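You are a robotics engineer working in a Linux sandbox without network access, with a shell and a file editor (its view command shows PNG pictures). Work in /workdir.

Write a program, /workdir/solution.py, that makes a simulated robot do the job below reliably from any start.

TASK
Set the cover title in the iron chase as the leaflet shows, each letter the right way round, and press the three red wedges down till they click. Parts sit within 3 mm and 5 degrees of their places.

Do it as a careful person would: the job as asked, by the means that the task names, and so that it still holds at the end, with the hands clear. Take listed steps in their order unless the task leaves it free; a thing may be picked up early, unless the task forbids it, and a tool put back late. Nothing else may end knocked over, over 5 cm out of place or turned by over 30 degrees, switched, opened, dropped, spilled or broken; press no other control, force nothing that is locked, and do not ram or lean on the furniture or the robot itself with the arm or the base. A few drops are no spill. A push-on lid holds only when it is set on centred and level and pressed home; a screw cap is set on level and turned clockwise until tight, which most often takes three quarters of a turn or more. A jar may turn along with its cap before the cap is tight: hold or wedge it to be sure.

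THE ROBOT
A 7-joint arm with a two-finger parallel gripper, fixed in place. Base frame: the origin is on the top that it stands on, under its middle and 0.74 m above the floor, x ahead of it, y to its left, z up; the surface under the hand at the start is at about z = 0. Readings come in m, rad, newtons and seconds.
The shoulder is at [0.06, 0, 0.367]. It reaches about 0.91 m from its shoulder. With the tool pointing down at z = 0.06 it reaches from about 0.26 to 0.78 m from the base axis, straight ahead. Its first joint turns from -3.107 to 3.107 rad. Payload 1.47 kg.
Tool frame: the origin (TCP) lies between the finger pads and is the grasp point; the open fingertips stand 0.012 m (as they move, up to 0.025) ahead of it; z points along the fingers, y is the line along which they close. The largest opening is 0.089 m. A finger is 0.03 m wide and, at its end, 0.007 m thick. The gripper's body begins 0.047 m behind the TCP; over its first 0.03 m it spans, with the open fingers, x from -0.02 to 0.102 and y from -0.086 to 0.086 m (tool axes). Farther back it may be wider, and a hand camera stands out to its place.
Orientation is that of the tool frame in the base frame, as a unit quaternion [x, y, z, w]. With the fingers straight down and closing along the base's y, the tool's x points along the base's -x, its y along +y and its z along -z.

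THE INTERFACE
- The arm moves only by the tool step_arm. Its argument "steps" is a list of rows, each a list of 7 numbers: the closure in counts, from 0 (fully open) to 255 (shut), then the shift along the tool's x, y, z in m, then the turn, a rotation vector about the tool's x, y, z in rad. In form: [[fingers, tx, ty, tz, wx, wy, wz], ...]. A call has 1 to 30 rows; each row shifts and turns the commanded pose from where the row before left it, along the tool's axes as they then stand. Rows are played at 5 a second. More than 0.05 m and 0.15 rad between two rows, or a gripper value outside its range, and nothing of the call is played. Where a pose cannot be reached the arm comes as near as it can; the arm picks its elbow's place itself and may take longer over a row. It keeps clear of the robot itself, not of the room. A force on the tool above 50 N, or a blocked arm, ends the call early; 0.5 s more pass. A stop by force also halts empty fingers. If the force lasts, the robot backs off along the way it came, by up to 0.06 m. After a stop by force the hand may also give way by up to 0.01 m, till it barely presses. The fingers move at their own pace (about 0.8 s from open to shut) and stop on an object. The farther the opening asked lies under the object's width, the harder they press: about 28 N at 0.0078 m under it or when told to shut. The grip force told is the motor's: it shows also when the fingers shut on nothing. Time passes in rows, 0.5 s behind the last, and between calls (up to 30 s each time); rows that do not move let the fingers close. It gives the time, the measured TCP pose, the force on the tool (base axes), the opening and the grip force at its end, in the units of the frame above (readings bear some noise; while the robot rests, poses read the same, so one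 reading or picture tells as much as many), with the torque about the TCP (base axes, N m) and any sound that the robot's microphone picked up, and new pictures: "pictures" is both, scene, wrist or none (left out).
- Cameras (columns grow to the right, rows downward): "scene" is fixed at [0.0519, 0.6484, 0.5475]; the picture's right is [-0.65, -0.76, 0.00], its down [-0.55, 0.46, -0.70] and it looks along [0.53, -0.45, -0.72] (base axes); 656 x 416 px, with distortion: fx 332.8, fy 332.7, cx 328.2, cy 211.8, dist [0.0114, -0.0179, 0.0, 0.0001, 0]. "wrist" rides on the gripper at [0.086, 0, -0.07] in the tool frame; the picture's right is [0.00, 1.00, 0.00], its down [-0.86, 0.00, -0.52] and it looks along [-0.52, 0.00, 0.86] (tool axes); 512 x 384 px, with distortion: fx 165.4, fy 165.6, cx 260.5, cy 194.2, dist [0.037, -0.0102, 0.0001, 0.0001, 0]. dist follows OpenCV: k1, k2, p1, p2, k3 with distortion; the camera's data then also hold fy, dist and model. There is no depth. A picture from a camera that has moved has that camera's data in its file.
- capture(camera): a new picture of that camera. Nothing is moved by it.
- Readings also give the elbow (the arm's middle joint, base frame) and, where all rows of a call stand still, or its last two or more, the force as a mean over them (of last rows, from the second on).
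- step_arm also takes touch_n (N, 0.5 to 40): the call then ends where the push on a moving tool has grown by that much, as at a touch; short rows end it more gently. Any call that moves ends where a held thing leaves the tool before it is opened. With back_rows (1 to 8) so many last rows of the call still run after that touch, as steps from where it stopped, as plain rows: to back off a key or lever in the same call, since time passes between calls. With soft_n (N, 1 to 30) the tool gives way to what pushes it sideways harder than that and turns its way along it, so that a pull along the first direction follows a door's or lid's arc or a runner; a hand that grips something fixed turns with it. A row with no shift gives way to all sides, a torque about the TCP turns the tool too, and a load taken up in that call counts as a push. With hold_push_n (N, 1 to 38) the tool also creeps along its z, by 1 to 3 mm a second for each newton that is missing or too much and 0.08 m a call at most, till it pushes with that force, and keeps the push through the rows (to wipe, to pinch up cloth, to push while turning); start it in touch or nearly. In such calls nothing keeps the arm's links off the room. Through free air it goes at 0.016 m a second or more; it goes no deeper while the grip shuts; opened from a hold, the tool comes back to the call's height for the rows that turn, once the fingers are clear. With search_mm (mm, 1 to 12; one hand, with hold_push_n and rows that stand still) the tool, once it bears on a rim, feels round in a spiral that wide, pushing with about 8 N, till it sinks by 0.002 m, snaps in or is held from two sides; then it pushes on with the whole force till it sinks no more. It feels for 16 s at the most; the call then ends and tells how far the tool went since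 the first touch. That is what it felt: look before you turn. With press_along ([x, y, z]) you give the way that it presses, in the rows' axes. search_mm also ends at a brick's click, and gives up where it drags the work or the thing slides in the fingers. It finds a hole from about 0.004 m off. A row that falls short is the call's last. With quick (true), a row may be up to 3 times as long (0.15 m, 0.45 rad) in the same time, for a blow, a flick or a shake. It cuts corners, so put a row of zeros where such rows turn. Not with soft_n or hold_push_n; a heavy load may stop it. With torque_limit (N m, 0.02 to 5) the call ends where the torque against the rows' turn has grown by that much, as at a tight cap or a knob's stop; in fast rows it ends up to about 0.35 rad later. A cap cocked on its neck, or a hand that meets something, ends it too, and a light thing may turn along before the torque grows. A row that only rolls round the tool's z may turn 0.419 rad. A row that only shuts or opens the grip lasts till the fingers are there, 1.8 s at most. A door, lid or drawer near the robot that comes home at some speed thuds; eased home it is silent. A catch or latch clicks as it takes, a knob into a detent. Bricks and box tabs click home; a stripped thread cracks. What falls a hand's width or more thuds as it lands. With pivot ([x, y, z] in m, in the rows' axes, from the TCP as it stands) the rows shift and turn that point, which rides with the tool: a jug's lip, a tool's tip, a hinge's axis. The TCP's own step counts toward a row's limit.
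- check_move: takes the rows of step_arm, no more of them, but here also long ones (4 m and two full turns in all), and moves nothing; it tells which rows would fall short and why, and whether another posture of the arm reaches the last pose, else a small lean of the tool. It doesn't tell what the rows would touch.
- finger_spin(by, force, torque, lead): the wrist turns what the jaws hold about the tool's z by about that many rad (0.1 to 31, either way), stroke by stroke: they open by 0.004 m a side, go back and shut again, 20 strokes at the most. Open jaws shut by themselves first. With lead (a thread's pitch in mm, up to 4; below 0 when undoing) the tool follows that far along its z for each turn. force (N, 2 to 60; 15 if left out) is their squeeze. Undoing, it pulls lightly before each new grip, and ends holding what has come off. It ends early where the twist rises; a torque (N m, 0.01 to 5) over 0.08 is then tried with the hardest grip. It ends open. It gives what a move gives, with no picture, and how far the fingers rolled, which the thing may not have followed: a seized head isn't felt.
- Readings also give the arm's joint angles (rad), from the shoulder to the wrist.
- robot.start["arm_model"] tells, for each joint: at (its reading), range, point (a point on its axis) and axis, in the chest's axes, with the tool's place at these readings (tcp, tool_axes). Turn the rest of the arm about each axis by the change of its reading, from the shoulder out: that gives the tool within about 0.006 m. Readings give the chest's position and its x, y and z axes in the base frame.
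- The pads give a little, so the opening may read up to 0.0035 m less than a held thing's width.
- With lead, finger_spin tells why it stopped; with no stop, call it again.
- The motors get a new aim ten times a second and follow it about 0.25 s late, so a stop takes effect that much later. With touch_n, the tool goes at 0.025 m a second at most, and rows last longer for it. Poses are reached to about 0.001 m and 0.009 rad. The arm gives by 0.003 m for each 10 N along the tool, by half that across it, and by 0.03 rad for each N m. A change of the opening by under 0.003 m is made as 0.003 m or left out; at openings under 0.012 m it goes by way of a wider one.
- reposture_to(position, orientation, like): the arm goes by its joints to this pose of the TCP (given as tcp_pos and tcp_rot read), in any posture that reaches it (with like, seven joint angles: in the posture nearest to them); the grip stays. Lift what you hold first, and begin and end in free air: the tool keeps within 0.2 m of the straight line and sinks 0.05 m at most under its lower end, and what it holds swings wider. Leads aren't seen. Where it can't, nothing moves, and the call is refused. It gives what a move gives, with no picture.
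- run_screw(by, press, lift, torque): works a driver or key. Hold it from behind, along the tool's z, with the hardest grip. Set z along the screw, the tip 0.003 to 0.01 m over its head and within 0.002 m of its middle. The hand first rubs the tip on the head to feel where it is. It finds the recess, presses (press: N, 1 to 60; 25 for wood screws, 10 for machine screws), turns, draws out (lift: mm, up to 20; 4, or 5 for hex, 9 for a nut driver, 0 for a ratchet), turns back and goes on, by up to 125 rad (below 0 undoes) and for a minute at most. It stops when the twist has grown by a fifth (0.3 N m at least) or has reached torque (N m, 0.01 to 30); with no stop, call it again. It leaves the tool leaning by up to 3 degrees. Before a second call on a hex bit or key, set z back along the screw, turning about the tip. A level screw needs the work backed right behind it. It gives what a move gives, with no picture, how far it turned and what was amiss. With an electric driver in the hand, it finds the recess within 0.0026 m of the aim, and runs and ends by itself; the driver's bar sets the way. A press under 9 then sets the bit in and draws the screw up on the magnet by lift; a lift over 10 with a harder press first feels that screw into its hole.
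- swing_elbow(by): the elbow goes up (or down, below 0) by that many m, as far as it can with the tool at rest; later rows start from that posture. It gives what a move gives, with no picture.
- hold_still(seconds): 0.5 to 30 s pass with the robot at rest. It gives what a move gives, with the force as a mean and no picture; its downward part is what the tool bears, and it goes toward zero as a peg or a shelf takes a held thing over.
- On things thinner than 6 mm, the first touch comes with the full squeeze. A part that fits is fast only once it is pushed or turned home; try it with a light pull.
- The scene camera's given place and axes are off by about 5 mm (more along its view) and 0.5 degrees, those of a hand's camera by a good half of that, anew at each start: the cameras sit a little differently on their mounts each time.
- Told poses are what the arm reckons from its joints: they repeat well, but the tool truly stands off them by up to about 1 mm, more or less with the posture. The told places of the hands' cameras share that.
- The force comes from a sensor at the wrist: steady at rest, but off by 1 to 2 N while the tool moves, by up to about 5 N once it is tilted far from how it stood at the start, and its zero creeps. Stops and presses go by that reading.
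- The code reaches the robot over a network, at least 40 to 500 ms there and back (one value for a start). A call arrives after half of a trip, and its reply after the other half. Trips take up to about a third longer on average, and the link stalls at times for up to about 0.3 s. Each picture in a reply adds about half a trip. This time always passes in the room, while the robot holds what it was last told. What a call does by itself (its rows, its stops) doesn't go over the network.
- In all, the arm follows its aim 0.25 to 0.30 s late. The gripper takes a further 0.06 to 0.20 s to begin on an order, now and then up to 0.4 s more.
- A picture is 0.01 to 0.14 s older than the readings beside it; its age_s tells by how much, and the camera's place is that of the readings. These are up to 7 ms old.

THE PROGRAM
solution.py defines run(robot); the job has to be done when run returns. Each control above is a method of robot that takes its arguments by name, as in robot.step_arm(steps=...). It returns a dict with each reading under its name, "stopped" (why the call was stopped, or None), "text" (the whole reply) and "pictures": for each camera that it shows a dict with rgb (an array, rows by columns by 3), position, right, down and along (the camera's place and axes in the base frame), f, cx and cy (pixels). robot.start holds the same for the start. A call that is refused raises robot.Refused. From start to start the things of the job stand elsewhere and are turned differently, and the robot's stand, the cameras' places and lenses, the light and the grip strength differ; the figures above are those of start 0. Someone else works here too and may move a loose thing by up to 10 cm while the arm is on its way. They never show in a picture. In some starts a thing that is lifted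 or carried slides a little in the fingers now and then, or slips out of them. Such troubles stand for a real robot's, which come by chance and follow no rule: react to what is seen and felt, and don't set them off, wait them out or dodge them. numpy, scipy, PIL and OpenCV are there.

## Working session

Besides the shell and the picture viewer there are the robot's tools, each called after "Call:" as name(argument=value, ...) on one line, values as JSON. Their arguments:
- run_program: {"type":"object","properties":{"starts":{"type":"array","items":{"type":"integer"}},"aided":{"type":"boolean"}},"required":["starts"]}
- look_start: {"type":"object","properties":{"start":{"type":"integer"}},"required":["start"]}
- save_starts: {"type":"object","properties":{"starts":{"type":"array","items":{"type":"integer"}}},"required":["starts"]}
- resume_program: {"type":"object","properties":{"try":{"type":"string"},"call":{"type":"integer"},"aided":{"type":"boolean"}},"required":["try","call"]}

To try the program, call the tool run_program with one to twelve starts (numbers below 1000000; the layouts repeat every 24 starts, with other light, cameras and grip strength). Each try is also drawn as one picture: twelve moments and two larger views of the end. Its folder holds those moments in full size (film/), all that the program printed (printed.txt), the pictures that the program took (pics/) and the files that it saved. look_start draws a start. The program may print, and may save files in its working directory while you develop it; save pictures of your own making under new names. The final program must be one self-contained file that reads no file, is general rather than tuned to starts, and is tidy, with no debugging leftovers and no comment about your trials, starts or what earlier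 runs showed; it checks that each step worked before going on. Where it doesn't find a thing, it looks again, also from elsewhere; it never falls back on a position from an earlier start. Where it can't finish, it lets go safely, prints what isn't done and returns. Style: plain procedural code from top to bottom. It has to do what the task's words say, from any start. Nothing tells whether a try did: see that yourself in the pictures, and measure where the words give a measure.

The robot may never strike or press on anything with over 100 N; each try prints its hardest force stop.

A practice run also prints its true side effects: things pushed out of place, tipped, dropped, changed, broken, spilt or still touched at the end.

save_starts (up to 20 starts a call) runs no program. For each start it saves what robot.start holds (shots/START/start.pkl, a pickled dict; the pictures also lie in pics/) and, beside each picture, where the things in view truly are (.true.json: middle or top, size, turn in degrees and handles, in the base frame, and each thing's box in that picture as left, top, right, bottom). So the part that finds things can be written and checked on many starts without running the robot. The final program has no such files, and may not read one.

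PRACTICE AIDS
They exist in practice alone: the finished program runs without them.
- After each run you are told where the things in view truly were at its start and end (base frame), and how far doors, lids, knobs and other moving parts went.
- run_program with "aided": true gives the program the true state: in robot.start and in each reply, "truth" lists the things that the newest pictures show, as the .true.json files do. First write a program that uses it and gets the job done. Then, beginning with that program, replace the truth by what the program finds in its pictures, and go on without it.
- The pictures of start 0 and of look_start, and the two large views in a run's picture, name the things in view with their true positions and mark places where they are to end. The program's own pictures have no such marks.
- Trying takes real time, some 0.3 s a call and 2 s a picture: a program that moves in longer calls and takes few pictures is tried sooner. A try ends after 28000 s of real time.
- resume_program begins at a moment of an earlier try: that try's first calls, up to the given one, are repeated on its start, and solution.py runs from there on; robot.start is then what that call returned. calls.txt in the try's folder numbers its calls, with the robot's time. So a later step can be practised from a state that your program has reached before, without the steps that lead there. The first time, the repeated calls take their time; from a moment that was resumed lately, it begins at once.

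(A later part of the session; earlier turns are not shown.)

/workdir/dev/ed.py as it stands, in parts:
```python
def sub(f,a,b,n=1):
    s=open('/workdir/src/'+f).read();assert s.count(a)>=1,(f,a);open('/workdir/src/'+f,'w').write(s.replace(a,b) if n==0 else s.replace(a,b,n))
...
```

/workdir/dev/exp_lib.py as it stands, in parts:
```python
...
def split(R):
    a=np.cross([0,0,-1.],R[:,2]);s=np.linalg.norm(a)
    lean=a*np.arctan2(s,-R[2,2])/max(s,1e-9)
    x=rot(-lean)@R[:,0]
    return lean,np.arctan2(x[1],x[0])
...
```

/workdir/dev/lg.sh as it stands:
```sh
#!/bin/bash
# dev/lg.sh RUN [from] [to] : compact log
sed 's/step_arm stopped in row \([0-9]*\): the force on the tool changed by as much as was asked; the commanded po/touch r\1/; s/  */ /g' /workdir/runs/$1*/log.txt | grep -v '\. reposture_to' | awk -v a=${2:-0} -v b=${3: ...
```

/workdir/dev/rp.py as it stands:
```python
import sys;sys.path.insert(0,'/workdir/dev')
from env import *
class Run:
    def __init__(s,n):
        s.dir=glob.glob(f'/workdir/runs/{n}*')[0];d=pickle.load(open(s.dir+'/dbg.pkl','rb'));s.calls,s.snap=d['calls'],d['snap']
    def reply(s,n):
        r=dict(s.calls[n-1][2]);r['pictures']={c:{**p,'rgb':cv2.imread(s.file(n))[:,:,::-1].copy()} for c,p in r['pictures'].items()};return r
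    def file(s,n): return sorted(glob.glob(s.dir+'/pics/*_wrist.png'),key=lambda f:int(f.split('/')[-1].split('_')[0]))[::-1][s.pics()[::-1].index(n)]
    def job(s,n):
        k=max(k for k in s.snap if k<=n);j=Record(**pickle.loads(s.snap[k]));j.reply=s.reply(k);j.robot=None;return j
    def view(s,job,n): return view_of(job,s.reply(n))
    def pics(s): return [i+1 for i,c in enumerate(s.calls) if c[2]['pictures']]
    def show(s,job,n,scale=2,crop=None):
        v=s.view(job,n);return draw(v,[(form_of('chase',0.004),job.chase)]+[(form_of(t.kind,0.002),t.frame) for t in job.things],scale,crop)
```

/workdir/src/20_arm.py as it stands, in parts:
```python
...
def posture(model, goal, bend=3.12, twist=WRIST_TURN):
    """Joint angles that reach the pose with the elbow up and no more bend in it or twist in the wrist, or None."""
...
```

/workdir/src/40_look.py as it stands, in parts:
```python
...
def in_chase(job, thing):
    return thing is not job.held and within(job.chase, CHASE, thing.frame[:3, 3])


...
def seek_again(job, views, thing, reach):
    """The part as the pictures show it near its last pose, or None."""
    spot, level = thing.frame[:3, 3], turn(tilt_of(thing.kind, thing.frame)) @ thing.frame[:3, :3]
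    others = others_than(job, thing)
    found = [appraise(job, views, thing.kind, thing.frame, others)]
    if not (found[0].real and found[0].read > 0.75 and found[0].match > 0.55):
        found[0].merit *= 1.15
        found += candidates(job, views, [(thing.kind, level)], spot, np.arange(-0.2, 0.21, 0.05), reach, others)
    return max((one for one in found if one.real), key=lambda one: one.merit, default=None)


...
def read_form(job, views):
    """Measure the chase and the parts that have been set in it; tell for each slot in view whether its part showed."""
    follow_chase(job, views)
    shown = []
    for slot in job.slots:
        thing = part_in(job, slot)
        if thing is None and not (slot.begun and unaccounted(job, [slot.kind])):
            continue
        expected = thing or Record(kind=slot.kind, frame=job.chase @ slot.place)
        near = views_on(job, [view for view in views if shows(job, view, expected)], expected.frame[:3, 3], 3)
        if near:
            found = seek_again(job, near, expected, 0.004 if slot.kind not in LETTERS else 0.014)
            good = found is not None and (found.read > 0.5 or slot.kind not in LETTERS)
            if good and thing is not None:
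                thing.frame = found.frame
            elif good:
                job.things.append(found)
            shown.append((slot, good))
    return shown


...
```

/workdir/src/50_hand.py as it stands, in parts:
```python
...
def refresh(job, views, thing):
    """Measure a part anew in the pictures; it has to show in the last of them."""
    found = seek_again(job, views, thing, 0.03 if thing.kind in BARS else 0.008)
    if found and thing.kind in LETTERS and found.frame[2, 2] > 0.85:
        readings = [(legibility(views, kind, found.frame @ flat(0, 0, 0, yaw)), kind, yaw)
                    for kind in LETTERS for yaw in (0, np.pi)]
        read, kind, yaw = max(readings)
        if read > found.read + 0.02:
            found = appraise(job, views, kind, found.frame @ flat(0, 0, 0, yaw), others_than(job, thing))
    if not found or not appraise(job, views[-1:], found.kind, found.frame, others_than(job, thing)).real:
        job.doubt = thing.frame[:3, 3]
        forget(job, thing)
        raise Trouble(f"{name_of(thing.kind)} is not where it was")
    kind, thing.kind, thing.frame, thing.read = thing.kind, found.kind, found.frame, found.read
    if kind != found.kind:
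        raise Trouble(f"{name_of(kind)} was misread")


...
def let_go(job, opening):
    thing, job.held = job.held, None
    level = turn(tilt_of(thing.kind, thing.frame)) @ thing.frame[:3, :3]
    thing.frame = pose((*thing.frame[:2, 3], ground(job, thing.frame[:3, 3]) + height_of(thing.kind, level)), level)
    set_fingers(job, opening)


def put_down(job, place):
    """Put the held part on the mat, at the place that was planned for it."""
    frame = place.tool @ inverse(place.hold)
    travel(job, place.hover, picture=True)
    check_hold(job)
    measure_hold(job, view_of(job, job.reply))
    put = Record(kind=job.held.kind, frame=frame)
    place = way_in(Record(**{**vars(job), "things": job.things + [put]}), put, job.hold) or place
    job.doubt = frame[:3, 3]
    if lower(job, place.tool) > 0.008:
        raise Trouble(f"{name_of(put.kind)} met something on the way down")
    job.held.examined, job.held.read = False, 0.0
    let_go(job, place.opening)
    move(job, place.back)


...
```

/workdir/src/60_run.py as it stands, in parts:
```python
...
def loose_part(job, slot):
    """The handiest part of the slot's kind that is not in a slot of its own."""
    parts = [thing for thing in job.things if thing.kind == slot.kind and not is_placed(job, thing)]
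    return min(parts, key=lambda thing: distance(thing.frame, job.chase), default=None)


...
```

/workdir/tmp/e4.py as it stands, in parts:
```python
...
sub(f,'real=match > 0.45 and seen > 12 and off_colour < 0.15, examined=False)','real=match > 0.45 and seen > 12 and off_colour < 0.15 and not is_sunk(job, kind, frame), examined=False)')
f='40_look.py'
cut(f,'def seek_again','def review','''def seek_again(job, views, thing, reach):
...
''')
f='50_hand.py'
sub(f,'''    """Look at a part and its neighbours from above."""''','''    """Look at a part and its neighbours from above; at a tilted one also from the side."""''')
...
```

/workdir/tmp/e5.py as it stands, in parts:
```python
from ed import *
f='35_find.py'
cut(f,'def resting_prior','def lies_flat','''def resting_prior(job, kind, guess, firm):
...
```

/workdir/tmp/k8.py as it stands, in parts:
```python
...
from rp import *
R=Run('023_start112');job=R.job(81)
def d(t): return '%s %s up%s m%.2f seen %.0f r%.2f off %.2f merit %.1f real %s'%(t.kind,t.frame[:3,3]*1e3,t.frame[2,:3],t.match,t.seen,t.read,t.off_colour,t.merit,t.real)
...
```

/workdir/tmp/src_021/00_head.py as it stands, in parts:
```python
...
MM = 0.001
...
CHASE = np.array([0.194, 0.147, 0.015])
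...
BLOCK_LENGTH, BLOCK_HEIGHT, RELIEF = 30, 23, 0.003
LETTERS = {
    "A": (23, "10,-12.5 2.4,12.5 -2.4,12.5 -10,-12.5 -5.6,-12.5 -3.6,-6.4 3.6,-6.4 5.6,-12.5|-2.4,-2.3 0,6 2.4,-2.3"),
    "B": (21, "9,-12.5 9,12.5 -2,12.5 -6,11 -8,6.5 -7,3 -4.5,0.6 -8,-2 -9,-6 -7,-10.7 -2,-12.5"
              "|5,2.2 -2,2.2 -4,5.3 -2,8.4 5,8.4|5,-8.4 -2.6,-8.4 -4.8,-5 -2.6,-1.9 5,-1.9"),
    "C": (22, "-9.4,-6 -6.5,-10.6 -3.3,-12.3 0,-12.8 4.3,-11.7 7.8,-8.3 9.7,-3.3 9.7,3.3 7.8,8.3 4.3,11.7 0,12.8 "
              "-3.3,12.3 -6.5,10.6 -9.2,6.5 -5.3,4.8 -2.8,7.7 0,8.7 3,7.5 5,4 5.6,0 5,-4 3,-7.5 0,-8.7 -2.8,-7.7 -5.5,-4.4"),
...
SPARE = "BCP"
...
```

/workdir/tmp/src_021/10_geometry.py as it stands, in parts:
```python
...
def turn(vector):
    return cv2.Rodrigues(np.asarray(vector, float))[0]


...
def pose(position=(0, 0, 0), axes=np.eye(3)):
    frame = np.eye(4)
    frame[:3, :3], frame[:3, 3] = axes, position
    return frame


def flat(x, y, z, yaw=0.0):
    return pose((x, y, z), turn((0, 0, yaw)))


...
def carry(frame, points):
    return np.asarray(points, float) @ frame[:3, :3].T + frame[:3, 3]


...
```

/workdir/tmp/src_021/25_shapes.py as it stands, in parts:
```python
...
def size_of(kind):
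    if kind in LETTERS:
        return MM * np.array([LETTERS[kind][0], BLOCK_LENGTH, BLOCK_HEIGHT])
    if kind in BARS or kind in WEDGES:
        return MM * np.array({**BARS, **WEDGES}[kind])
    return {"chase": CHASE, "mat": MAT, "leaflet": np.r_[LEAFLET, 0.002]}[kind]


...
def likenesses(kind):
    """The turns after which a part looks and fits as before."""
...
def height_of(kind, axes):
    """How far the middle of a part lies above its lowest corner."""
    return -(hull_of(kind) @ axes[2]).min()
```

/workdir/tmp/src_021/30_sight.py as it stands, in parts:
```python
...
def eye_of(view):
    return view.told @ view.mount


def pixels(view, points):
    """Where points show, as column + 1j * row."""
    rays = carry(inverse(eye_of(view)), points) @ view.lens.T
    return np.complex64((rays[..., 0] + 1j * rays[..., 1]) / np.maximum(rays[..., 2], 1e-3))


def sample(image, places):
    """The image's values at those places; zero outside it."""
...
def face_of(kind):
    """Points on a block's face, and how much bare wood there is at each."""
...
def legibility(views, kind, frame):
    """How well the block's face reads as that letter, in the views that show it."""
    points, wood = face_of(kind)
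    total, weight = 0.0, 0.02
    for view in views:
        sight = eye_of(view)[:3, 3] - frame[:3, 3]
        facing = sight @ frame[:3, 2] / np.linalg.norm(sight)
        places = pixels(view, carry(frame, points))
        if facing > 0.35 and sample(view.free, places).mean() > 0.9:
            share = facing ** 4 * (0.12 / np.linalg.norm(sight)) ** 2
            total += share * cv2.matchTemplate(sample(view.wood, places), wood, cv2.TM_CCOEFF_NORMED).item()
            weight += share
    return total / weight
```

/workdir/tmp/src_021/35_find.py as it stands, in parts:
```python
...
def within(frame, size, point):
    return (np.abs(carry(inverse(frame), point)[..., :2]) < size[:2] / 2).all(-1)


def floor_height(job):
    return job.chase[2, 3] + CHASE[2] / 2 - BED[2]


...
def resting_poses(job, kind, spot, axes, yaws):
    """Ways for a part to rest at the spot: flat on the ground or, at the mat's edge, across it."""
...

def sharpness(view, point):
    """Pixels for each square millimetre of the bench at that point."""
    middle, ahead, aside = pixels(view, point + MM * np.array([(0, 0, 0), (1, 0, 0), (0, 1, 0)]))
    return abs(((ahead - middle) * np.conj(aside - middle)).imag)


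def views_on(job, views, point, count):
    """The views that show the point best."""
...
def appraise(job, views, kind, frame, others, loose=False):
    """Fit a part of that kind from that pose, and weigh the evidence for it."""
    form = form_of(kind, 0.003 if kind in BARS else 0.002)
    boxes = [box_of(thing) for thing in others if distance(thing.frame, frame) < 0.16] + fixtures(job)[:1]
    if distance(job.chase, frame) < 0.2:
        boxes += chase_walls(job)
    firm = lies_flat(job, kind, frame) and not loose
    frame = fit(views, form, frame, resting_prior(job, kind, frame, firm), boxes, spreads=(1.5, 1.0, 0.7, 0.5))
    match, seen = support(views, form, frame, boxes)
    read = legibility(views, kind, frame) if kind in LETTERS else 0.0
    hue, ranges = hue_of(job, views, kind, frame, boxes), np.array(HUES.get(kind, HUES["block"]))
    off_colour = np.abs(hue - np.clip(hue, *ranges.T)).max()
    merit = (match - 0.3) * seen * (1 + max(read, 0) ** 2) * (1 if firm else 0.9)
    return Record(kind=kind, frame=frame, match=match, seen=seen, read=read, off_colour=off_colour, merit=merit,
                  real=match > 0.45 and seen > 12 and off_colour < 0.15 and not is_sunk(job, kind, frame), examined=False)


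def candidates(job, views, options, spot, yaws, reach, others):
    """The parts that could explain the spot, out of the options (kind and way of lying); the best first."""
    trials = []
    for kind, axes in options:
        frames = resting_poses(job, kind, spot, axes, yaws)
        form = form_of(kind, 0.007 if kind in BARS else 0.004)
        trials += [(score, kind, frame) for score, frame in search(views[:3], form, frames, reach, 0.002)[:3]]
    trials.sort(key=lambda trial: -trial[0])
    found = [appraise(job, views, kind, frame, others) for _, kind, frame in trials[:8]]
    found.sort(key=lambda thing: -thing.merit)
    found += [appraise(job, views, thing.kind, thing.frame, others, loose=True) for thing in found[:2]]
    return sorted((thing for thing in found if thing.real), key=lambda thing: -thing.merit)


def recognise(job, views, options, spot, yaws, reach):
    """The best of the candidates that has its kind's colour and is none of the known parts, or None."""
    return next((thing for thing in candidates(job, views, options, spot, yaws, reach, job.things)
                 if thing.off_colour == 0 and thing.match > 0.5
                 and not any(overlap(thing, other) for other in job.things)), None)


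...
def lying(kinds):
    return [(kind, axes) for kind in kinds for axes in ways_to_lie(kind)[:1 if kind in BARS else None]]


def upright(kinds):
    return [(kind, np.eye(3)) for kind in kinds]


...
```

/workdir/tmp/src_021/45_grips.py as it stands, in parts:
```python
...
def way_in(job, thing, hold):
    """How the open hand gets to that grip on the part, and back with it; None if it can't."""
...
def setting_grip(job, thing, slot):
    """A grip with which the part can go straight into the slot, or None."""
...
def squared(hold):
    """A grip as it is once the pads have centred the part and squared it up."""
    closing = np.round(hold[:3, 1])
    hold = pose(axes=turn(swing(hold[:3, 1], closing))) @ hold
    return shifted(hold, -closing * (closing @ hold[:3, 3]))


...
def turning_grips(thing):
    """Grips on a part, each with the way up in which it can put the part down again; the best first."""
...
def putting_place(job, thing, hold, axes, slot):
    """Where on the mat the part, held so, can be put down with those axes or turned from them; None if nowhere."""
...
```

View /workdir/tmp/a.png

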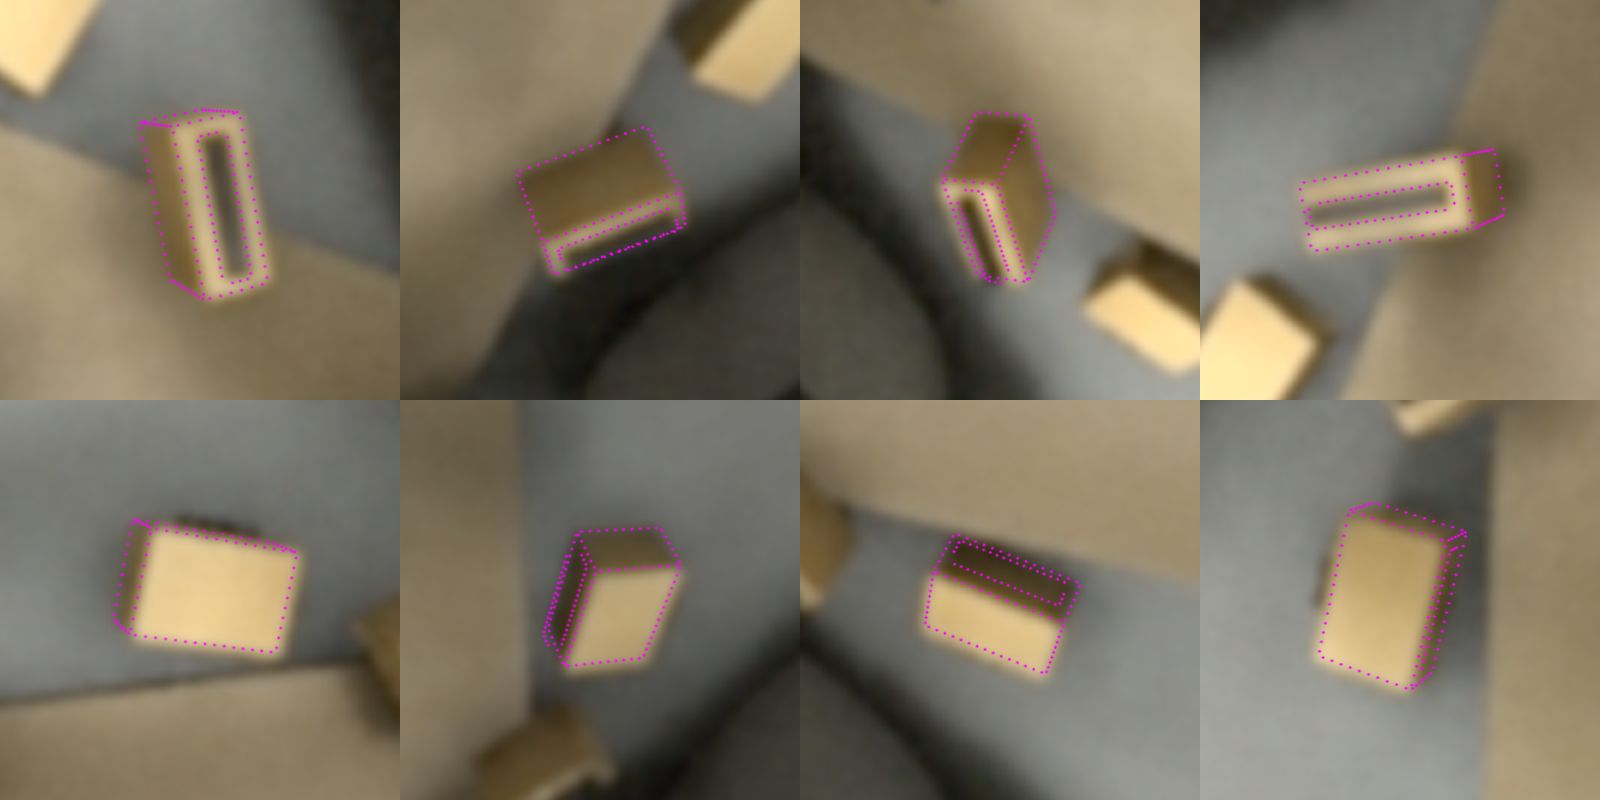

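```bash
cd /workdir; export OMP_NUM_THREADS=1 OPENBLAS_NUM_THREADS=1; cat > tmp/k9.py <<'E'
import sys;sys.path.insert(0,'/workdir/dev')
from rp import *
R=Run('023_start112');job=R.job(441)
slot=next(s for s in job.slots if s.kind=='I');thing=loose_part(job,slot)
print([(t.kind,t.frame[:3,3]*1e3) for t in job.things if not in_chase(job,t)])
def test(thing,slot):
    n=ok=0;fam=set()
    for o in turning_grips(thing):
        n+=1
        if o.family in fam: continue
        g=way_in(job,thing,o.hold)
        if g:
            fam.add(o.family);print('  grip',o.left,np.round(o.family,2),'q',posture(job.model,g.tool),'put',putting_place(job,thing,squared(o.hold),o.axes,slot) is not None)
    print(thing.kind,n,'options')
test(thing,slot)
thing.kind='*';thing.frame=thing.frame@pose(axes=turn((np.pi,0,0)));thing.frame[:3,3]=(0.19035,-0.00107,0.00707)
test(thing,job.slots[-6])
other=[t for t in job.things if t.kind=='I'][0]
print(setting_grip(job,other,slot) is not None);test(other,slot)
E
time python tmp/k9.py
```

```text
[('side bar', array([ 673.44, -271.58,   12.36])), ('long bar', array([ 487.21, -148.08,   14.85])), ('D', array([ 51.49, 301.27,  17.5 ])), ('B', array([133.65, 268.38,  17.5 ])), ('C', array([187.12, 413.35,  17.33])), ('short wedge', array([ 611.39, -142.22,   15.84])), ('short wedge', array([ 694.74, -132.36,   15.85])), ('long wedge', array([ 574.52, -256.99,   15.79])), ('I', array([191.79,   0.71,   6.05])), ('I', array([173.39,  46.04,  17.53]))]
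I 759 options
  grip 1 [ 1.    1.   -0.26  0.   -1.    0.    0.  ] q [-0.13  0.24 -0.07  3.03 -1.23  0.17  0.48] put True
  grip 1 [ 2.    1.   -0.26  0.   -1.    0.    0.  ] q [-0.02  0.27  0.03  2.99  1.42  0.22 -0.43] put True
  grip 1 [ 1.    1.   -0.52  0.   -1.    0.    0.  ] q [ 0.15  0.29 -0.    2.93 -0.48  0.46  0.07] put True
  grip 1 [ 2.    1.   -0.52  0.   -1.    0.    0.  ] q [-0.32  0.28  0.    2.93  0.76  0.47 -0.1 ] put True
  grip 1 [ 2.    1.   -0.52  0.    0.    1.    0.  ] q [-0.32  0.28  0.    2.93  0.76  0.47 -0.1 ] put True
  grip 1 [ 1.    1.    0.   -0.33 -1.    0.    0.  ] q [-0.05  0.23  0.01  3.01  1.24  0.28 -1.87] put True
* 990 options
False
  grip 0 [ 1.    1.   -0.26  0.    0.    0.    1.  ] q [ 0.58  0.19  0.02  3.07  1.27  0.2  -0.47] put True
  grip 0 [ 1.    1.   -0.52  0.    0.    0.    1.  ] q [ 0.22  0.24 -0.    2.96  0.48  0.47 -0.06] put True
  grip 0 [1.   1.   0.   0.33 0.   0.   1.  ] q [ 0.41  0.18  0.    3.05 -1.19  0.29  1.83] put True
  grip 0 [ 1.    1.   -0.26  0.33  0.    0.    1.  ] q [ 0.48  0.17 -0.    3.04 -0.21  0.35  0.96] put True
  grip 0 [ 1.    1.   -0.26 -0.33  0.    0.    1.  ] q [ 0.13  0.16 -0.02  3.07  1.42  0.4  -1.16] put True
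  grip 0 [ 1.    1.   -0.52  0.33  0.    0.    1.  ] q [ 0.38  0.28 -0.    2.86  0.09  0.6   0.6 ] put True
  grip 0 [ 1.   -1.    0.52  0.33  0.    0.    1.  ] q [ 0.38  0.28 -0.    2.86  0.09  0.6  -2.54] put True
  grip 0 [ 1.    1.   -0.52 -0.33  0.    0.    1.  ] q [-0.06  0.25 -0.01  2.96  0.74  0.56 -0.69] put True
I 2492 options
real	0m14.931s
user	0m14.888s
sys	0m0.040s
```

```bash
cd /workdir; export OMP_NUM_THREADS=1 OPENBLAS_NUM_THREADS=1; grep -l "left the tool" runs/023*/log.txt; for s in 97 113; do dev/lg.sh 023_start$s | grep -B5 -A8 TROUBLE | cut -c1-150; done; cat > tmp/k10.py <<'E'
import sys;sys.path.insert(0,'/workdir/dev')
from rp import *
for d in sorted(glob.glob('/workdir/runs/02[1-9]*/dbg.pkl')):
    R=Run(d.split('/')[-2])
    for i,c in enumerate(R.calls):
        if 'left the' in (c[2]['stopped'] or ''):
            print(d.split('/')[-2],i+1)
            for k in R.calls[i-2:i+2]: print('   ',k[0],k[2]['time_s'],np.array(k[2]['tcp_pos'])*1e3,k[1].get('position',''),k[2]['opening'],k[2]['grip_force'])
E
python tmp/k10.py; sed -n 1,58p src/30_sight.py
```

```text
runs/023_start112/log.txt
runs/023_start97/log.txt
 639 1521.6 inspect [long wedge [288.1 455.8 16.1] m0.76 r0.00]
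 641 1525.0 refresh [-0.1 0.3 -0.2] [0.0 0.0 0.2]
 641 1525.0 set_in [long wedge [287.8 455.8 15.9] m0.76 r0.00] <long wedge>
 644 1530.0 refresh [-0.0 -0.1 0.1] [-0.0 -0.0 -0.0]
 647 1536.3 ! step_arm stopped in row 7: the held thing left the tool; the commanded pose is now the measured one [-0.3 0.3 0.5]
 647 1538.4 TROUBLE in take : stopped in row 7: the held thing left the tool; the commanded pose is now the measured one
 647 1538.4 recover
 647 1538.4 free_hand
 648 1538.4 . hold_still [1.12, 0.55, -0.02, 2.08, 0.02, 0.51, -1.53]
 648 1539.7 forget [long wedge [286.2 455.0 55.7] m0.76 r0.00]
 648 1539.7 look_round
 652 1545.7 scan for ['long wedge'] found [long wedge [287.0 452.6 15.9] m0.87 r0.00]
 652 1545.7 identify [long wedge [287.0 452.6 15.9] m0.87 r0.00]
 660 1564.0 forget [long wedge [287.0 452.6 15.9] m0.87 r0.00]
 399 878.0 inspect [I [763.2 62.0 5.9] up[-1.0 0.0 0.0] m0.68 r0.30]
 401 882.3 refresh [-2.2 -0.3 -0.8] [ 0.1 8.3 -5.2]
 401 882.3 stage [I [762.7 62.7 8.1] up[-1.0 -0.1 -0.1] m0.68 r0.00] <I>
 405 917.8 refresh [2.6 0.5 0.8] [-0.6 -4.8 5.2]
 408 952.4 refresh [-0.2 0.1 0.2] [ 0.2 -2.7 0.5]
 410 957.9 TROUBLE in check_hold : the letter I is not in the grip as it should be
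 412 962.0 recover
 412 962.0 free_hand
 413 962.0 . hold_still [0.1, 1.17, 0.01, 0.93, -0.06, 1.02, -1.74]
 413 963.1 look_round
 417 968.2 advance <I>
 417 968.2 inspect [I [759.5 58.8 6.0] up[-1.0 -0.0 0.0] m0.68 r0.00]
 419 971.5 refresh [-2.0 -0.5 -0.6] [ 0.6 7.7 -5.8]
 419 971.5 stage [I [758.9 59.2 8.0] up[-1.0 -0.1 -0.1] m0.68 r0.00] <I>
021_start75 38
    step_arm 78.4 [415.1 147.5  38.2]  0.0288 0.0
    step_arm 79.9 [415.1 147.4  38. ]  0.0152 28.0
    step_arm 81.4 [415.1 147.4  67.1]  0.0 22.5
    hold_still 82.5 [415.1 147.4  67.2]  0.0 22.5
021_start75 605
    step_arm 1278.5 [ 264.1 -187.2   28.8]  0.05 27.7
    step_arm 1281.1 [ 263.1 -186.4   82. ]  0.05 27.4
    reposture_to 1283.5 [ 368.3 -103.7   91.7] [0.4493901729489046, 0.0848772295604854, 0.112] 0.012 2.4
    hold_still 1284.8 [ 368.1 -104.1   91.9]  0.0 22.7
021_start76 342
    step_arm 878.2 [265.2 652.5  42.4]  0.03 28.2
    step_arm 880.8 [265.1 652.2  81.8]  0.03 27.7
    reposture_to 882.5 [285.9 624.   82.8] [0.28001149470055753, 0.22014361371960517, 0.082] 0.0 21.7
    hold_still 884.0 [286.6 625.3  83.8]  0.0 20.7
023_start112 264
    step_arm 576.7 [231.4 376.   42.6]  0.0299 22.5
    step_arm 578.9 [230.3 376.3  81.8]  0.0299 22.8
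    reposture_to 580.7 [359.7 239.4  82.2] [0.40201916099624213, 0.013622838957370573, 0.082] 0.0 16.6
    hold_still 581.8 [355.9 247.3  82.3]  0.0 16.7
023_start97 647
    step_arm 1534.1 [295.5 451.2  40.9]  0.0637 0.1
    step_arm 1536.3 [295.5 451.1  41.1]  0.0502 26.9
    step_arm 1538.4 [294.3 450.8  80.5]  0.0201 2.1
    hold_still 1539.7 [293.8 450.5  80.8]  0.0 22.8


# ---------------------------------------------------------------- pictures

def blurred(image, sigma):
    if np.iscomplexobj(image):
        return blurred(image.real, sigma) + 1j * blurred(image.imag, sigma)
    return cv2.GaussianBlur(image, (0, 0), sigma)


def slope(image):
    """The gradient, as a complex number for each pixel."""
    return (cv2.Scharr(image, -1, 1, 0) + 1j * cv2.Scharr(image, -1, 0, 1)) / 32


def view_of(job, reply, camera="wrist"):
    """A picture without distortion, with its edges and with the hand masked out."""
    picture = reply["pictures"][camera]
    lens = np.array([[picture["f"], 0, picture["cx"]], [0, picture["fy"], picture["cy"]], [0, 0, 1.0]])
    height, width = picture["rgb"].shape[:2]
    maps = cv2.initUndistortRectifyMap(lens, np.array(picture["dist"]), None, lens, (width, height), cv2.CV_32FC1)
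    rgb = cv2.remap(np.float32(picture["rgb"]), *maps, cv2.INTER_CUBIC, borderMode=cv2.BORDER_REPLICATE)
    rgb = blurred(np.maximum(rgb, 0), 0.6)
    axes = np.array([picture["right"], picture["down"], picture["along"]]).T
    view = Record(lens=lens, rgb=rgb, told=pose(picture["position"], Rotation.from_matrix(axes).as_matrix()),
                  mount=job.mount if camera == "wrist" else np.eye(4))
    free = np.uint8((maps[0] > 2) & (maps[0] < width - 3) & (maps[1] > 2) & (maps[1] < height - 3))
    if camera == "wrist":
        free[HAND_ROW:] = 0
        for low, high in finger_boxes(reply["opening"]):
            for side in (1, -1):
                corners = pixels(view, carry(tool_pose(reply), lattice(low, high, 1) * [1, side, 1]))
                hull = cv2.convexHull(np.int32(np.c_[corners.real, corners.imag]))
                cv2.fillConvexPoly(free, hull, 0)
    view.free = np.float32(cv2.erode(free, np.ones((7, 7))))
    red, green, blue = cv2.split(rgb)
    light = (red + green + blue) / 3
    floor = 0.7 + 0.02 * blurred(cv2.dilate(light, np.ones((7, 7))), 2)
    edges = sum(slope(tone) ** 2 for tone in (light, 1.4 * (red - green), 1.2 * (green - blue)))
    view.edges = np.complex64(edges / (np.abs(edges) + np.sqrt(np.abs(edges)) * floor + floor ** 2))
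    view.wood = (red + green) / 2 - blue + 0.25 * light
    ink = slope(view.wood)
    view.ink = np.complex64(ink / (np.abs(ink) + 1.5 * floor))
    view.soft = Record(edges=blurred(view.edges, 1.1), ink=blurred(view.ink, 1.1))
    view.chroma = -np.diff(np.log(blurred(rgb, 0.8) + 5))
    return view


def eye_of(view):
    return view.told @ view.mount


def pixels(view, points):
    """Where points show, as column + 1j * row."""
    rays = carry(inverse(eye_of(view)), points) @ view.lens.T
    return np.complex64((rays[..., 0] + 1j * rays[..., 1]) / np.maximum(rays[..., 2], 1e-3))
```

```bash
cd /workdir; export OMP_NUM_THREADS=1 OPENBLAS_NUM_THREADS=1; cat > tmp/k11.py <<'E'
import sys;sys.path.insert(0,'/workdir/dev')
from rp import *
import re
def raw(views,kind,frame):
    points, wood = face_of(kind);out=[]
    for view in views:
        sight = eye_of(view)[:3, 3] - frame[:3, 3]
        facing = sight @ frame[:3, 2] / np.linalg.norm(sight)
        places = pixels(view, carry(frame, points))
        if facing > 0.35 and sample(view.free, places).mean() > 0.9:
            s=sample(view.wood, places)
            out.append('w%.2f c%.2f k%.2f'%(facing ** 4 * (0.12 / np.linalg.norm(sight)) ** 2,cv2.matchTemplate(s, wood, cv2.TM_CCOEFF_NORMED).item(),s.std()/s.mean()))
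    return out
def d(t): return '%s %s up%s face%s m%.2f seen %.0f r%.2f merit %.1f'%(t.kind,t.frame[:3,3]*1e3,t.frame[2,:3],t.frame[:2,2],t.match,t.seen,t.read,t.merit)
yaws=np.arange(0, 2 * np.pi, np.pi / 12)
for name in ('023_start97','023_start100','023_start101','023_start111','023_start112','023_start113','023_start118','021_start76','021_start77'):
    R=Run(name);job=R.job(min(R.snap));L=open(R.dir+'/log.txt').read().split('\n')
    for i,l in enumerate(L):
        m=re.match(r' *(\d+) +\S+ +identify \[(.) \[(.*?)\] up\[ ?-?1\.0',l)
        if m and int(m[1])<120:
            a=int(m[1]);b=next((int(x.split()[0]) for x in L[i+1:] if 'forget' not in x and '. ' not in x[10:20]),a+12)
            spot=np.array(m[3].split(),float)/1e3
            views=[R.view(job,n) for n in R.pics() if a<n<=b];views=views[-1:]+views[:-1] if len(views)>4 else views
            print(name,m[2],len(views))
            seen=set()
            for t in candidates(job,views,lying(['*','I'] if m[2] in '*I' else [m[2],'P']),spot,yaws,0.012,[]):
                key=(t.kind,tuple(np.round(t.frame[:2,2])),tuple(np.round(t.frame[2,:3])))
                if key not in seen and len(seen)<4: seen.add(key);print('   ',d(t),raw(views,t.kind,t.frame))
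E
python tmp/k11.py 2>&1 | cut -c1-200
```

```text
023_start97 Y 5
    Y [129.07 583.16  10.96] up[1. 0. 0.] face[-0.98  0.2 ] m0.65 seen 589 r0.57 merit 271.7 ['w0.15 c0.62 k0.61', 'w0.03 c0.68 k0.45', 'w0.02 c0.59 k0.44']
    Y [129.16 583.01  11.12] up[-1.  0.  0.] face[-0.98  0.18] m0.57 seen 588 r0.16 merit 164.5 ['w0.15 c0.16 k0.64', 'w0.03 c0.27 k0.49', 'w0.02 c0.15 k0.49']
    P [130.43 582.89  10.63] up[ 0.  0. -1.] face[-0.  0.] m0.67 seen 431 r0.00 merit 160.9 []
    Y [130.37 582.96  10.71] up[ 0.  0. -1.] face[-0.  0.] m0.66 seen 444 r0.00 merit 160.9 []
023_start100 * 5
    * [387.4  711.63   7.3 ] up[-1.  0. -0.] face[0.44 0.9 ] m0.74 seen 344 r0.00 merit 150.0 []
    * [386.09 708.94   7.32] up[-1. -0.  0.] face[-0.44 -0.9 ] m0.68 seen 390 r0.09 merit 149.3 ['w0.04 c0.06 k0.24', 'w0.05 c0.15 k0.31']
    I [387.37 711.68   6.99] up[-1.  0. -0.] face[0.44 0.9 ] m0.73 seen 336 r0.00 merit 145.8 []
    I [386.13 709.15   7.16] up[-1. -0.  0.] face[-0.44 -0.9 ] m0.65 seen 396 r0.13 merit 142.0 ['w0.04 c0.13 k0.21', 'w0.05 c0.18 k0.26']
023_start101 * 5
    * [497.58 621.62   7.29] up[-1.  0.  0.] face[0.94 0.34] m0.69 seen 359 r0.42 merit 166.4 ['w0.02 c0.79 k0.50', 'w0.01 c0.75 k0.42']
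    I [497.47 621.7    7.01] up[-1.  0.  0.] face[0.94 0.34] m0.67 seen 372 r0.17 merit 143.2 ['w0.02 c0.32 k0.51', 'w0.01 c0.29 k0.42']
    * [494.8  620.64   7.29] up[-1. -0. -0.] face[-0.94 -0.34] m0.69 seen 343 r0.21 merit 138.0 ['w0.09 c0.25 k0.39']
    I [494.23 620.39   8.76] up[-1.   -0.02  0.03] face[-0.94 -0.34] m0.67 seen 348 r0.28 merit 125.9 ['w0.11 c0.34 k0.34']
023_start111 G 5
    G [132.11 518.25  11.25] up[1. 0. 0.] face[-1.    0.04] m0.68 seen 615 r0.62 merit 323.4 ['w0.14 c0.69 k0.65', 'w0.02 c0.66 k0.48', 'w0.03 c0.66 k0.62']
    G [132.06 518.25  11.16] up[-1. -0.  0.] face[-1.    0.04] m0.66 seen 616 r0.48 merit 269.5 ['w0.14 c0.55 k0.67', 'w0.02 c0.51 k0.51', 'w0.03 c0.45 k0.64']
    P [132.12 518.19  11.34] up[1. 0. 0.] face[-1.    0.04] m0.65 seen 586 r0.11 merit 205.7 ['w0.14 c0.13 k0.64', 'w0.02 c0.14 k0.48', 'w0.03 c0.11 k0.61']
    G [133.28 518.28  10.95] up[ 0.  0. -1.] face[-0.  0.] m0.70 seen 430 r0.00 merit 173.8 []
023_start112 I 5
    I [192.56   0.57   6.49] up[-1.  0. -0.] face[0.85 0.53] m0.66 seen 381 r0.42 merit 162.0 ['w0.13 c0.58 k0.26', 'w0.01 c0.44 k0.20', 'w0.11 c0.31 k0.24']
    * [192.86   0.63   7.04] up[-1.  0. -0.] face[0.84 0.54] m0.67 seen 368 r0.08 merit 138.0 ['w0.13 c0.12 k0.34', 'w0.01 c0.05 k0.26', 'w0.11 c0.05 k0.32']
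    * [190.35  -1.07   7.07] up[-1. -0.  0.] face[-0.84 -0.54] m0.73 seen 297 r0.00 merit 128.2 []
    I [190.03  -1.09   6.59] up[-1. -0.  0.] face[-0.84 -0.54] m0.73 seen 290 r0.00 merit 123.7 []
023_start113 I 5
    I [763.23  61.99   5.94] up[-1.  0.  0.] face[ 0.3  -0.95] m0.68 seen 497 r0.30 merit 203.7 ['w0.03 c0.41 k0.53', 'w0.01 c0.30 k0.51', 'w0.02 c0.49 k0.58']
    * [763.35  61.74   5.85] up[-1.  0.  0.] face[ 0.31 -0.95] m0.65 seen 475 r0.21 merit 175.6 ['w0.03 c0.28 k0.55', 'w0.01 c0.20 k0.56', 'w0.02 c0.37 k0.58']
    I [762.33  64.91   5.96] up[-1. -0.  0.] face[-0.3   0.95] m0.67 seen 431 r0.02 merit 160.2 ['w0.04 c0.03 k0.36']
    * [762.37  64.73   5.78] up[-1. -0. -0.] face[-0.31  0.95] m0.67 seen 429 r0.07 merit 158.9 ['w0.04 c0.10 k0.38']
023_start118 I 5
    I [135.55 612.9    6.08] up[-1. -0.  0.] face[-0.99  0.14] m0.72 seen 473 r0.63 merit 280.8 ['w0.13 c0.71 k0.67', 'w0.02 c0.78 k0.42', 'w0.02 c0.65 k0.41']
    * [135.53 612.87   6.09] up[-1.  0.  0.] face[-0.99  0.14] m0.68 seen 456 r0.26 merit 186.3 ['w0.13 c0.28 k0.72', 'w0.02 c0.40 k0.44', 'w0.02 c0.28 k0.46']
    I [138.37 612.51   6.12] up[-1.  0. -0.] face[ 0.99 -0.14] m0.69 seen 438 r0.27 merit 182.6 ['w0.02 c0.53 k0.24', 'w0.02 c0.24 k0.30']
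    * [138.48 612.45   6.  ] up[-1. -0. -0.] face[ 0.99 -0.14] m0.69 seen 429 r0.11 merit 168.1 ['w0.02 c0.21 k0.28', 'w0.02 c0.12 k0.34']
021_start76 * 5
    * [388.4  711.12   7.41] up[-1.  0. -0.] face[0.43 0.9 ] m0.71 seen 352 r0.00 merit 144.2 []
    * [387.1  708.42   7.41] up[-1. -0.  0.] face[-0.43 -0.9 ] m0.65 seen 399 r0.09 merit 142.7 ['w0.04 c0.09 k0.25', 'w0.04 c0.13 k0.32']
    I [388.34 711.23   7.05] up[-1.  0. -0.] face[0.43 0.9 ] m0.71 seen 344 r0.00 merit 140.0 []
    I [387.08 708.63   7.17] up[-1. -0.  0.] face[-0.44 -0.9 ] m0.63 seen 407 r0.15 merit 136.5 ['w0.04 c0.15 k0.22', 'w0.04 c0.22 k0.26']
021_start77 * 5
    I [493.6  620.27   7.13] up[-1. -0. -0.] face[-0.95 -0.31] m0.66 seen 393 r0.31 merit 156.1 ['w0.13 c0.37 k0.27', 'w0.10 c0.28 k0.40']
    * [493.54 620.2    7.41] up[-1. -0. -0.] face[-0.94 -0.33] m0.67 seen 379 r0.20 merit 146.1 ['w0.13 c0.16 k0.28', 'w0.10 c0.29 k0.41']
    I [496.45 621.3    7.09] up[-1.  0.  0.] face[0.94 0.33] m0.70 seen 349 r0.00 merit 140.8 []
    * [496.32 621.17   7.36] up[-1.  0.  0.] face[0.94 0.33] m0.70 seen 347 r0.00 merit 140.1 []
```

```bash
cd /workdir; PYTHONPATH=dev python - <<'E'
from ed import *
# legibility gives odds as well
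sub('30_sight.py','''    """How well the block's face reads as that letter, in the views that show it."""
    points, wood = face_of(kind)
    total, weight = 0.0, 0.02
''','''    """How well the block's face reads as that letter, and the odds that this gives it: even, if no view shows the face."""
    points, wood = face_of(kind)
    total, weight, doubt = 0.0, 0.0, 0.02
''')
sub('30_sight.py','''    return total / weight
''','''    return total / (weight + doubt), max(0.5, (total / 0.55 + doubt) / (weight + doubt))
''')
sub('35_find.py','''    read = legibility(views, kind, frame) if kind in LETTERS else 0.0
''','''    read, odds = legibility(views, kind, frame) if kind in LETTERS else (0.0, 1.0)
''')
sub('35_find.py','''    merit = (match - 0.3) * seen * (1 + max(read, 0) ** 2) * (1 if firm else 0.9)
''','''    merit = (match - 0.3) * seen * odds * (1 if firm else 0.9) * (0.9 if kind in SPARE and read < 0.5 else 1)
''')
sub('50_hand.py','(legibility(views, kind, found.frame @ flat(0, 0, 0, yaw)), kind, yaw)','(legibility(views, kind, found.frame @ flat(0, 0, 0, yaw))[0], kind, yaw)')
# fallen parts
sub('35_find.py','''def sharpness(view''','''def fallen_poses(job, kind, spot, axes, yaws):
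    """Ways for a part to rest on the chase or on the parts in it: flat on top of them, or leaning against them."""
    steep = 0.35 * BLOCK_LENGTH * MM / size_of(kind).max()
    options = [(np.eye(3), level) for level in (0.0, 0.0135, 0.021)]
    options += [(turn(steep * times * job.chase[:3, side]), 0.0) for times in (-2, -1, 1, 2) for side in (0, 1)]
    turns = [(tilt @ turn((0, 0, yaw)) @ axes, level) for tilt, level in options for yaw in yaws]
    return np.array([pose((*spot[:2], floor_height(job) + level + height_of(kind, turned)), turned) for turned, level in turns])


def sharpness(view''')
sub('35_find.py','def candidates(job, views, options, spot, yaws, reach, others):','def candidates(job, views, options, spot, yaws, reach, others, poses=resting_poses):')
sub('35_find.py','frames = resting_poses(job, kind, spot, axes, yaws)','frames = poses(job, kind, spot, axes, yaws)')
sub('35_find.py','def recognise(job, views, options, spot, yaws, reach):','def recognise(job, views, options, spot, yaws, reach, poses=resting_poses):')
sub('35_find.py','candidates(job, views, options, spot, yaws, reach, job.things)','candidates(job, views, options, spot, yaws, reach, job.things, poses)')
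open('src/35_find.py','a').write('''

def find_fallen(job, views, kind, middle, reach):
    """A part of that kind that has fallen on the chase within that reach of the middle, or None."""
    yaws = np.arange(0, 2 * np.pi / min(len(likenesses(kind)), 2), 0.008 / size_of(kind).max())
    ticks = np.arange(-round(reach / 0.025), round(reach / 0.025) + 1) * 0.025
    spots = [spot for spot in middle + np.array(list(product(ticks, ticks, [0]))) if within(job.chase, CHASE + 0.04, spot)]
    found = [recognise(job, views_on(job, views, spot, 4), upright([kind]) + lying([kind]), spot, yaws, 0.012, fallen_poses)
             for spot in spots]
    return max(filter(None, found), key=lambda thing: thing.merit, default=None)
''')
sub('40_look.py','''    if not (found[0].real and found[0].read > 0.75 and found[0].match > 0.55):''','''    if not (found[0].real and found[0].match > 0.55 and (found[0].read > 0.75 or thing.examined)):''')
sub('40_look.py','Record(kind=slot.kind, frame=job.chase @ slot.place)','Record(kind=slot.kind, frame=job.chase @ slot.place, examined=False)')
sub('50_hand.py','''    job.held.examined, job.held.read = False, 0.0
    let_go''','''    job.held.read = 0.0
    let_go''')
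sub('50_hand.py','''    thing, job.held = job.held, None
''','''    thing, job.held = job.held, None
    thing.examined = False
''')
E
sed -n '/^def identify(/,/^def sweep/p' src/40_look.py
```

```text
def identify(job, thing):
    """See from all sides how a wedge lies, or a block that could not be read; look at such a block's face, too."""
    spot, yaws = thing.frame[:3, 3], np.arange(0, 2 * np.pi, np.pi / 12)
    views = look(job, [(spot, 0.14, -0.02, bearing(spot) + swerve, 0.2) for swerve in (-2.3, -0.8, 0.8, 2.3)])
    forget(job, thing)
    kinds = unaccounted(job, WEDGES if thing.kind in WEDGES else LETTERS)
    options = upright(kinds if thing.kind in WEDGES else LETTERS) + lying(kinds)
    found = recognise(job, views, options, spot, yaws, 0.012)
    if found and found.kind in LETTERS and abs(found.frame[2, 2]) < 0.5:
        views = look(job, [(spot, 0.13, -0.06, yaw_of(found.frame[:3, 2]), 0.3)]) + views
        found = recognise(job, views, options, spot, yaws, 0.012) or found
    if found and (found.kind in WEDGES or found.read > 0.5 or found.frame[2, 2] < 0.5):
        found.examined = True
        job.things.append(found)


def identify_all(job):
    for thing in list(job.things):
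        if thing.kind not in BARS and thing.read < LEGIBLE and not thing.examined and not is_placed(job, thing):
            identify(job, thing)


def sweep(job):
```

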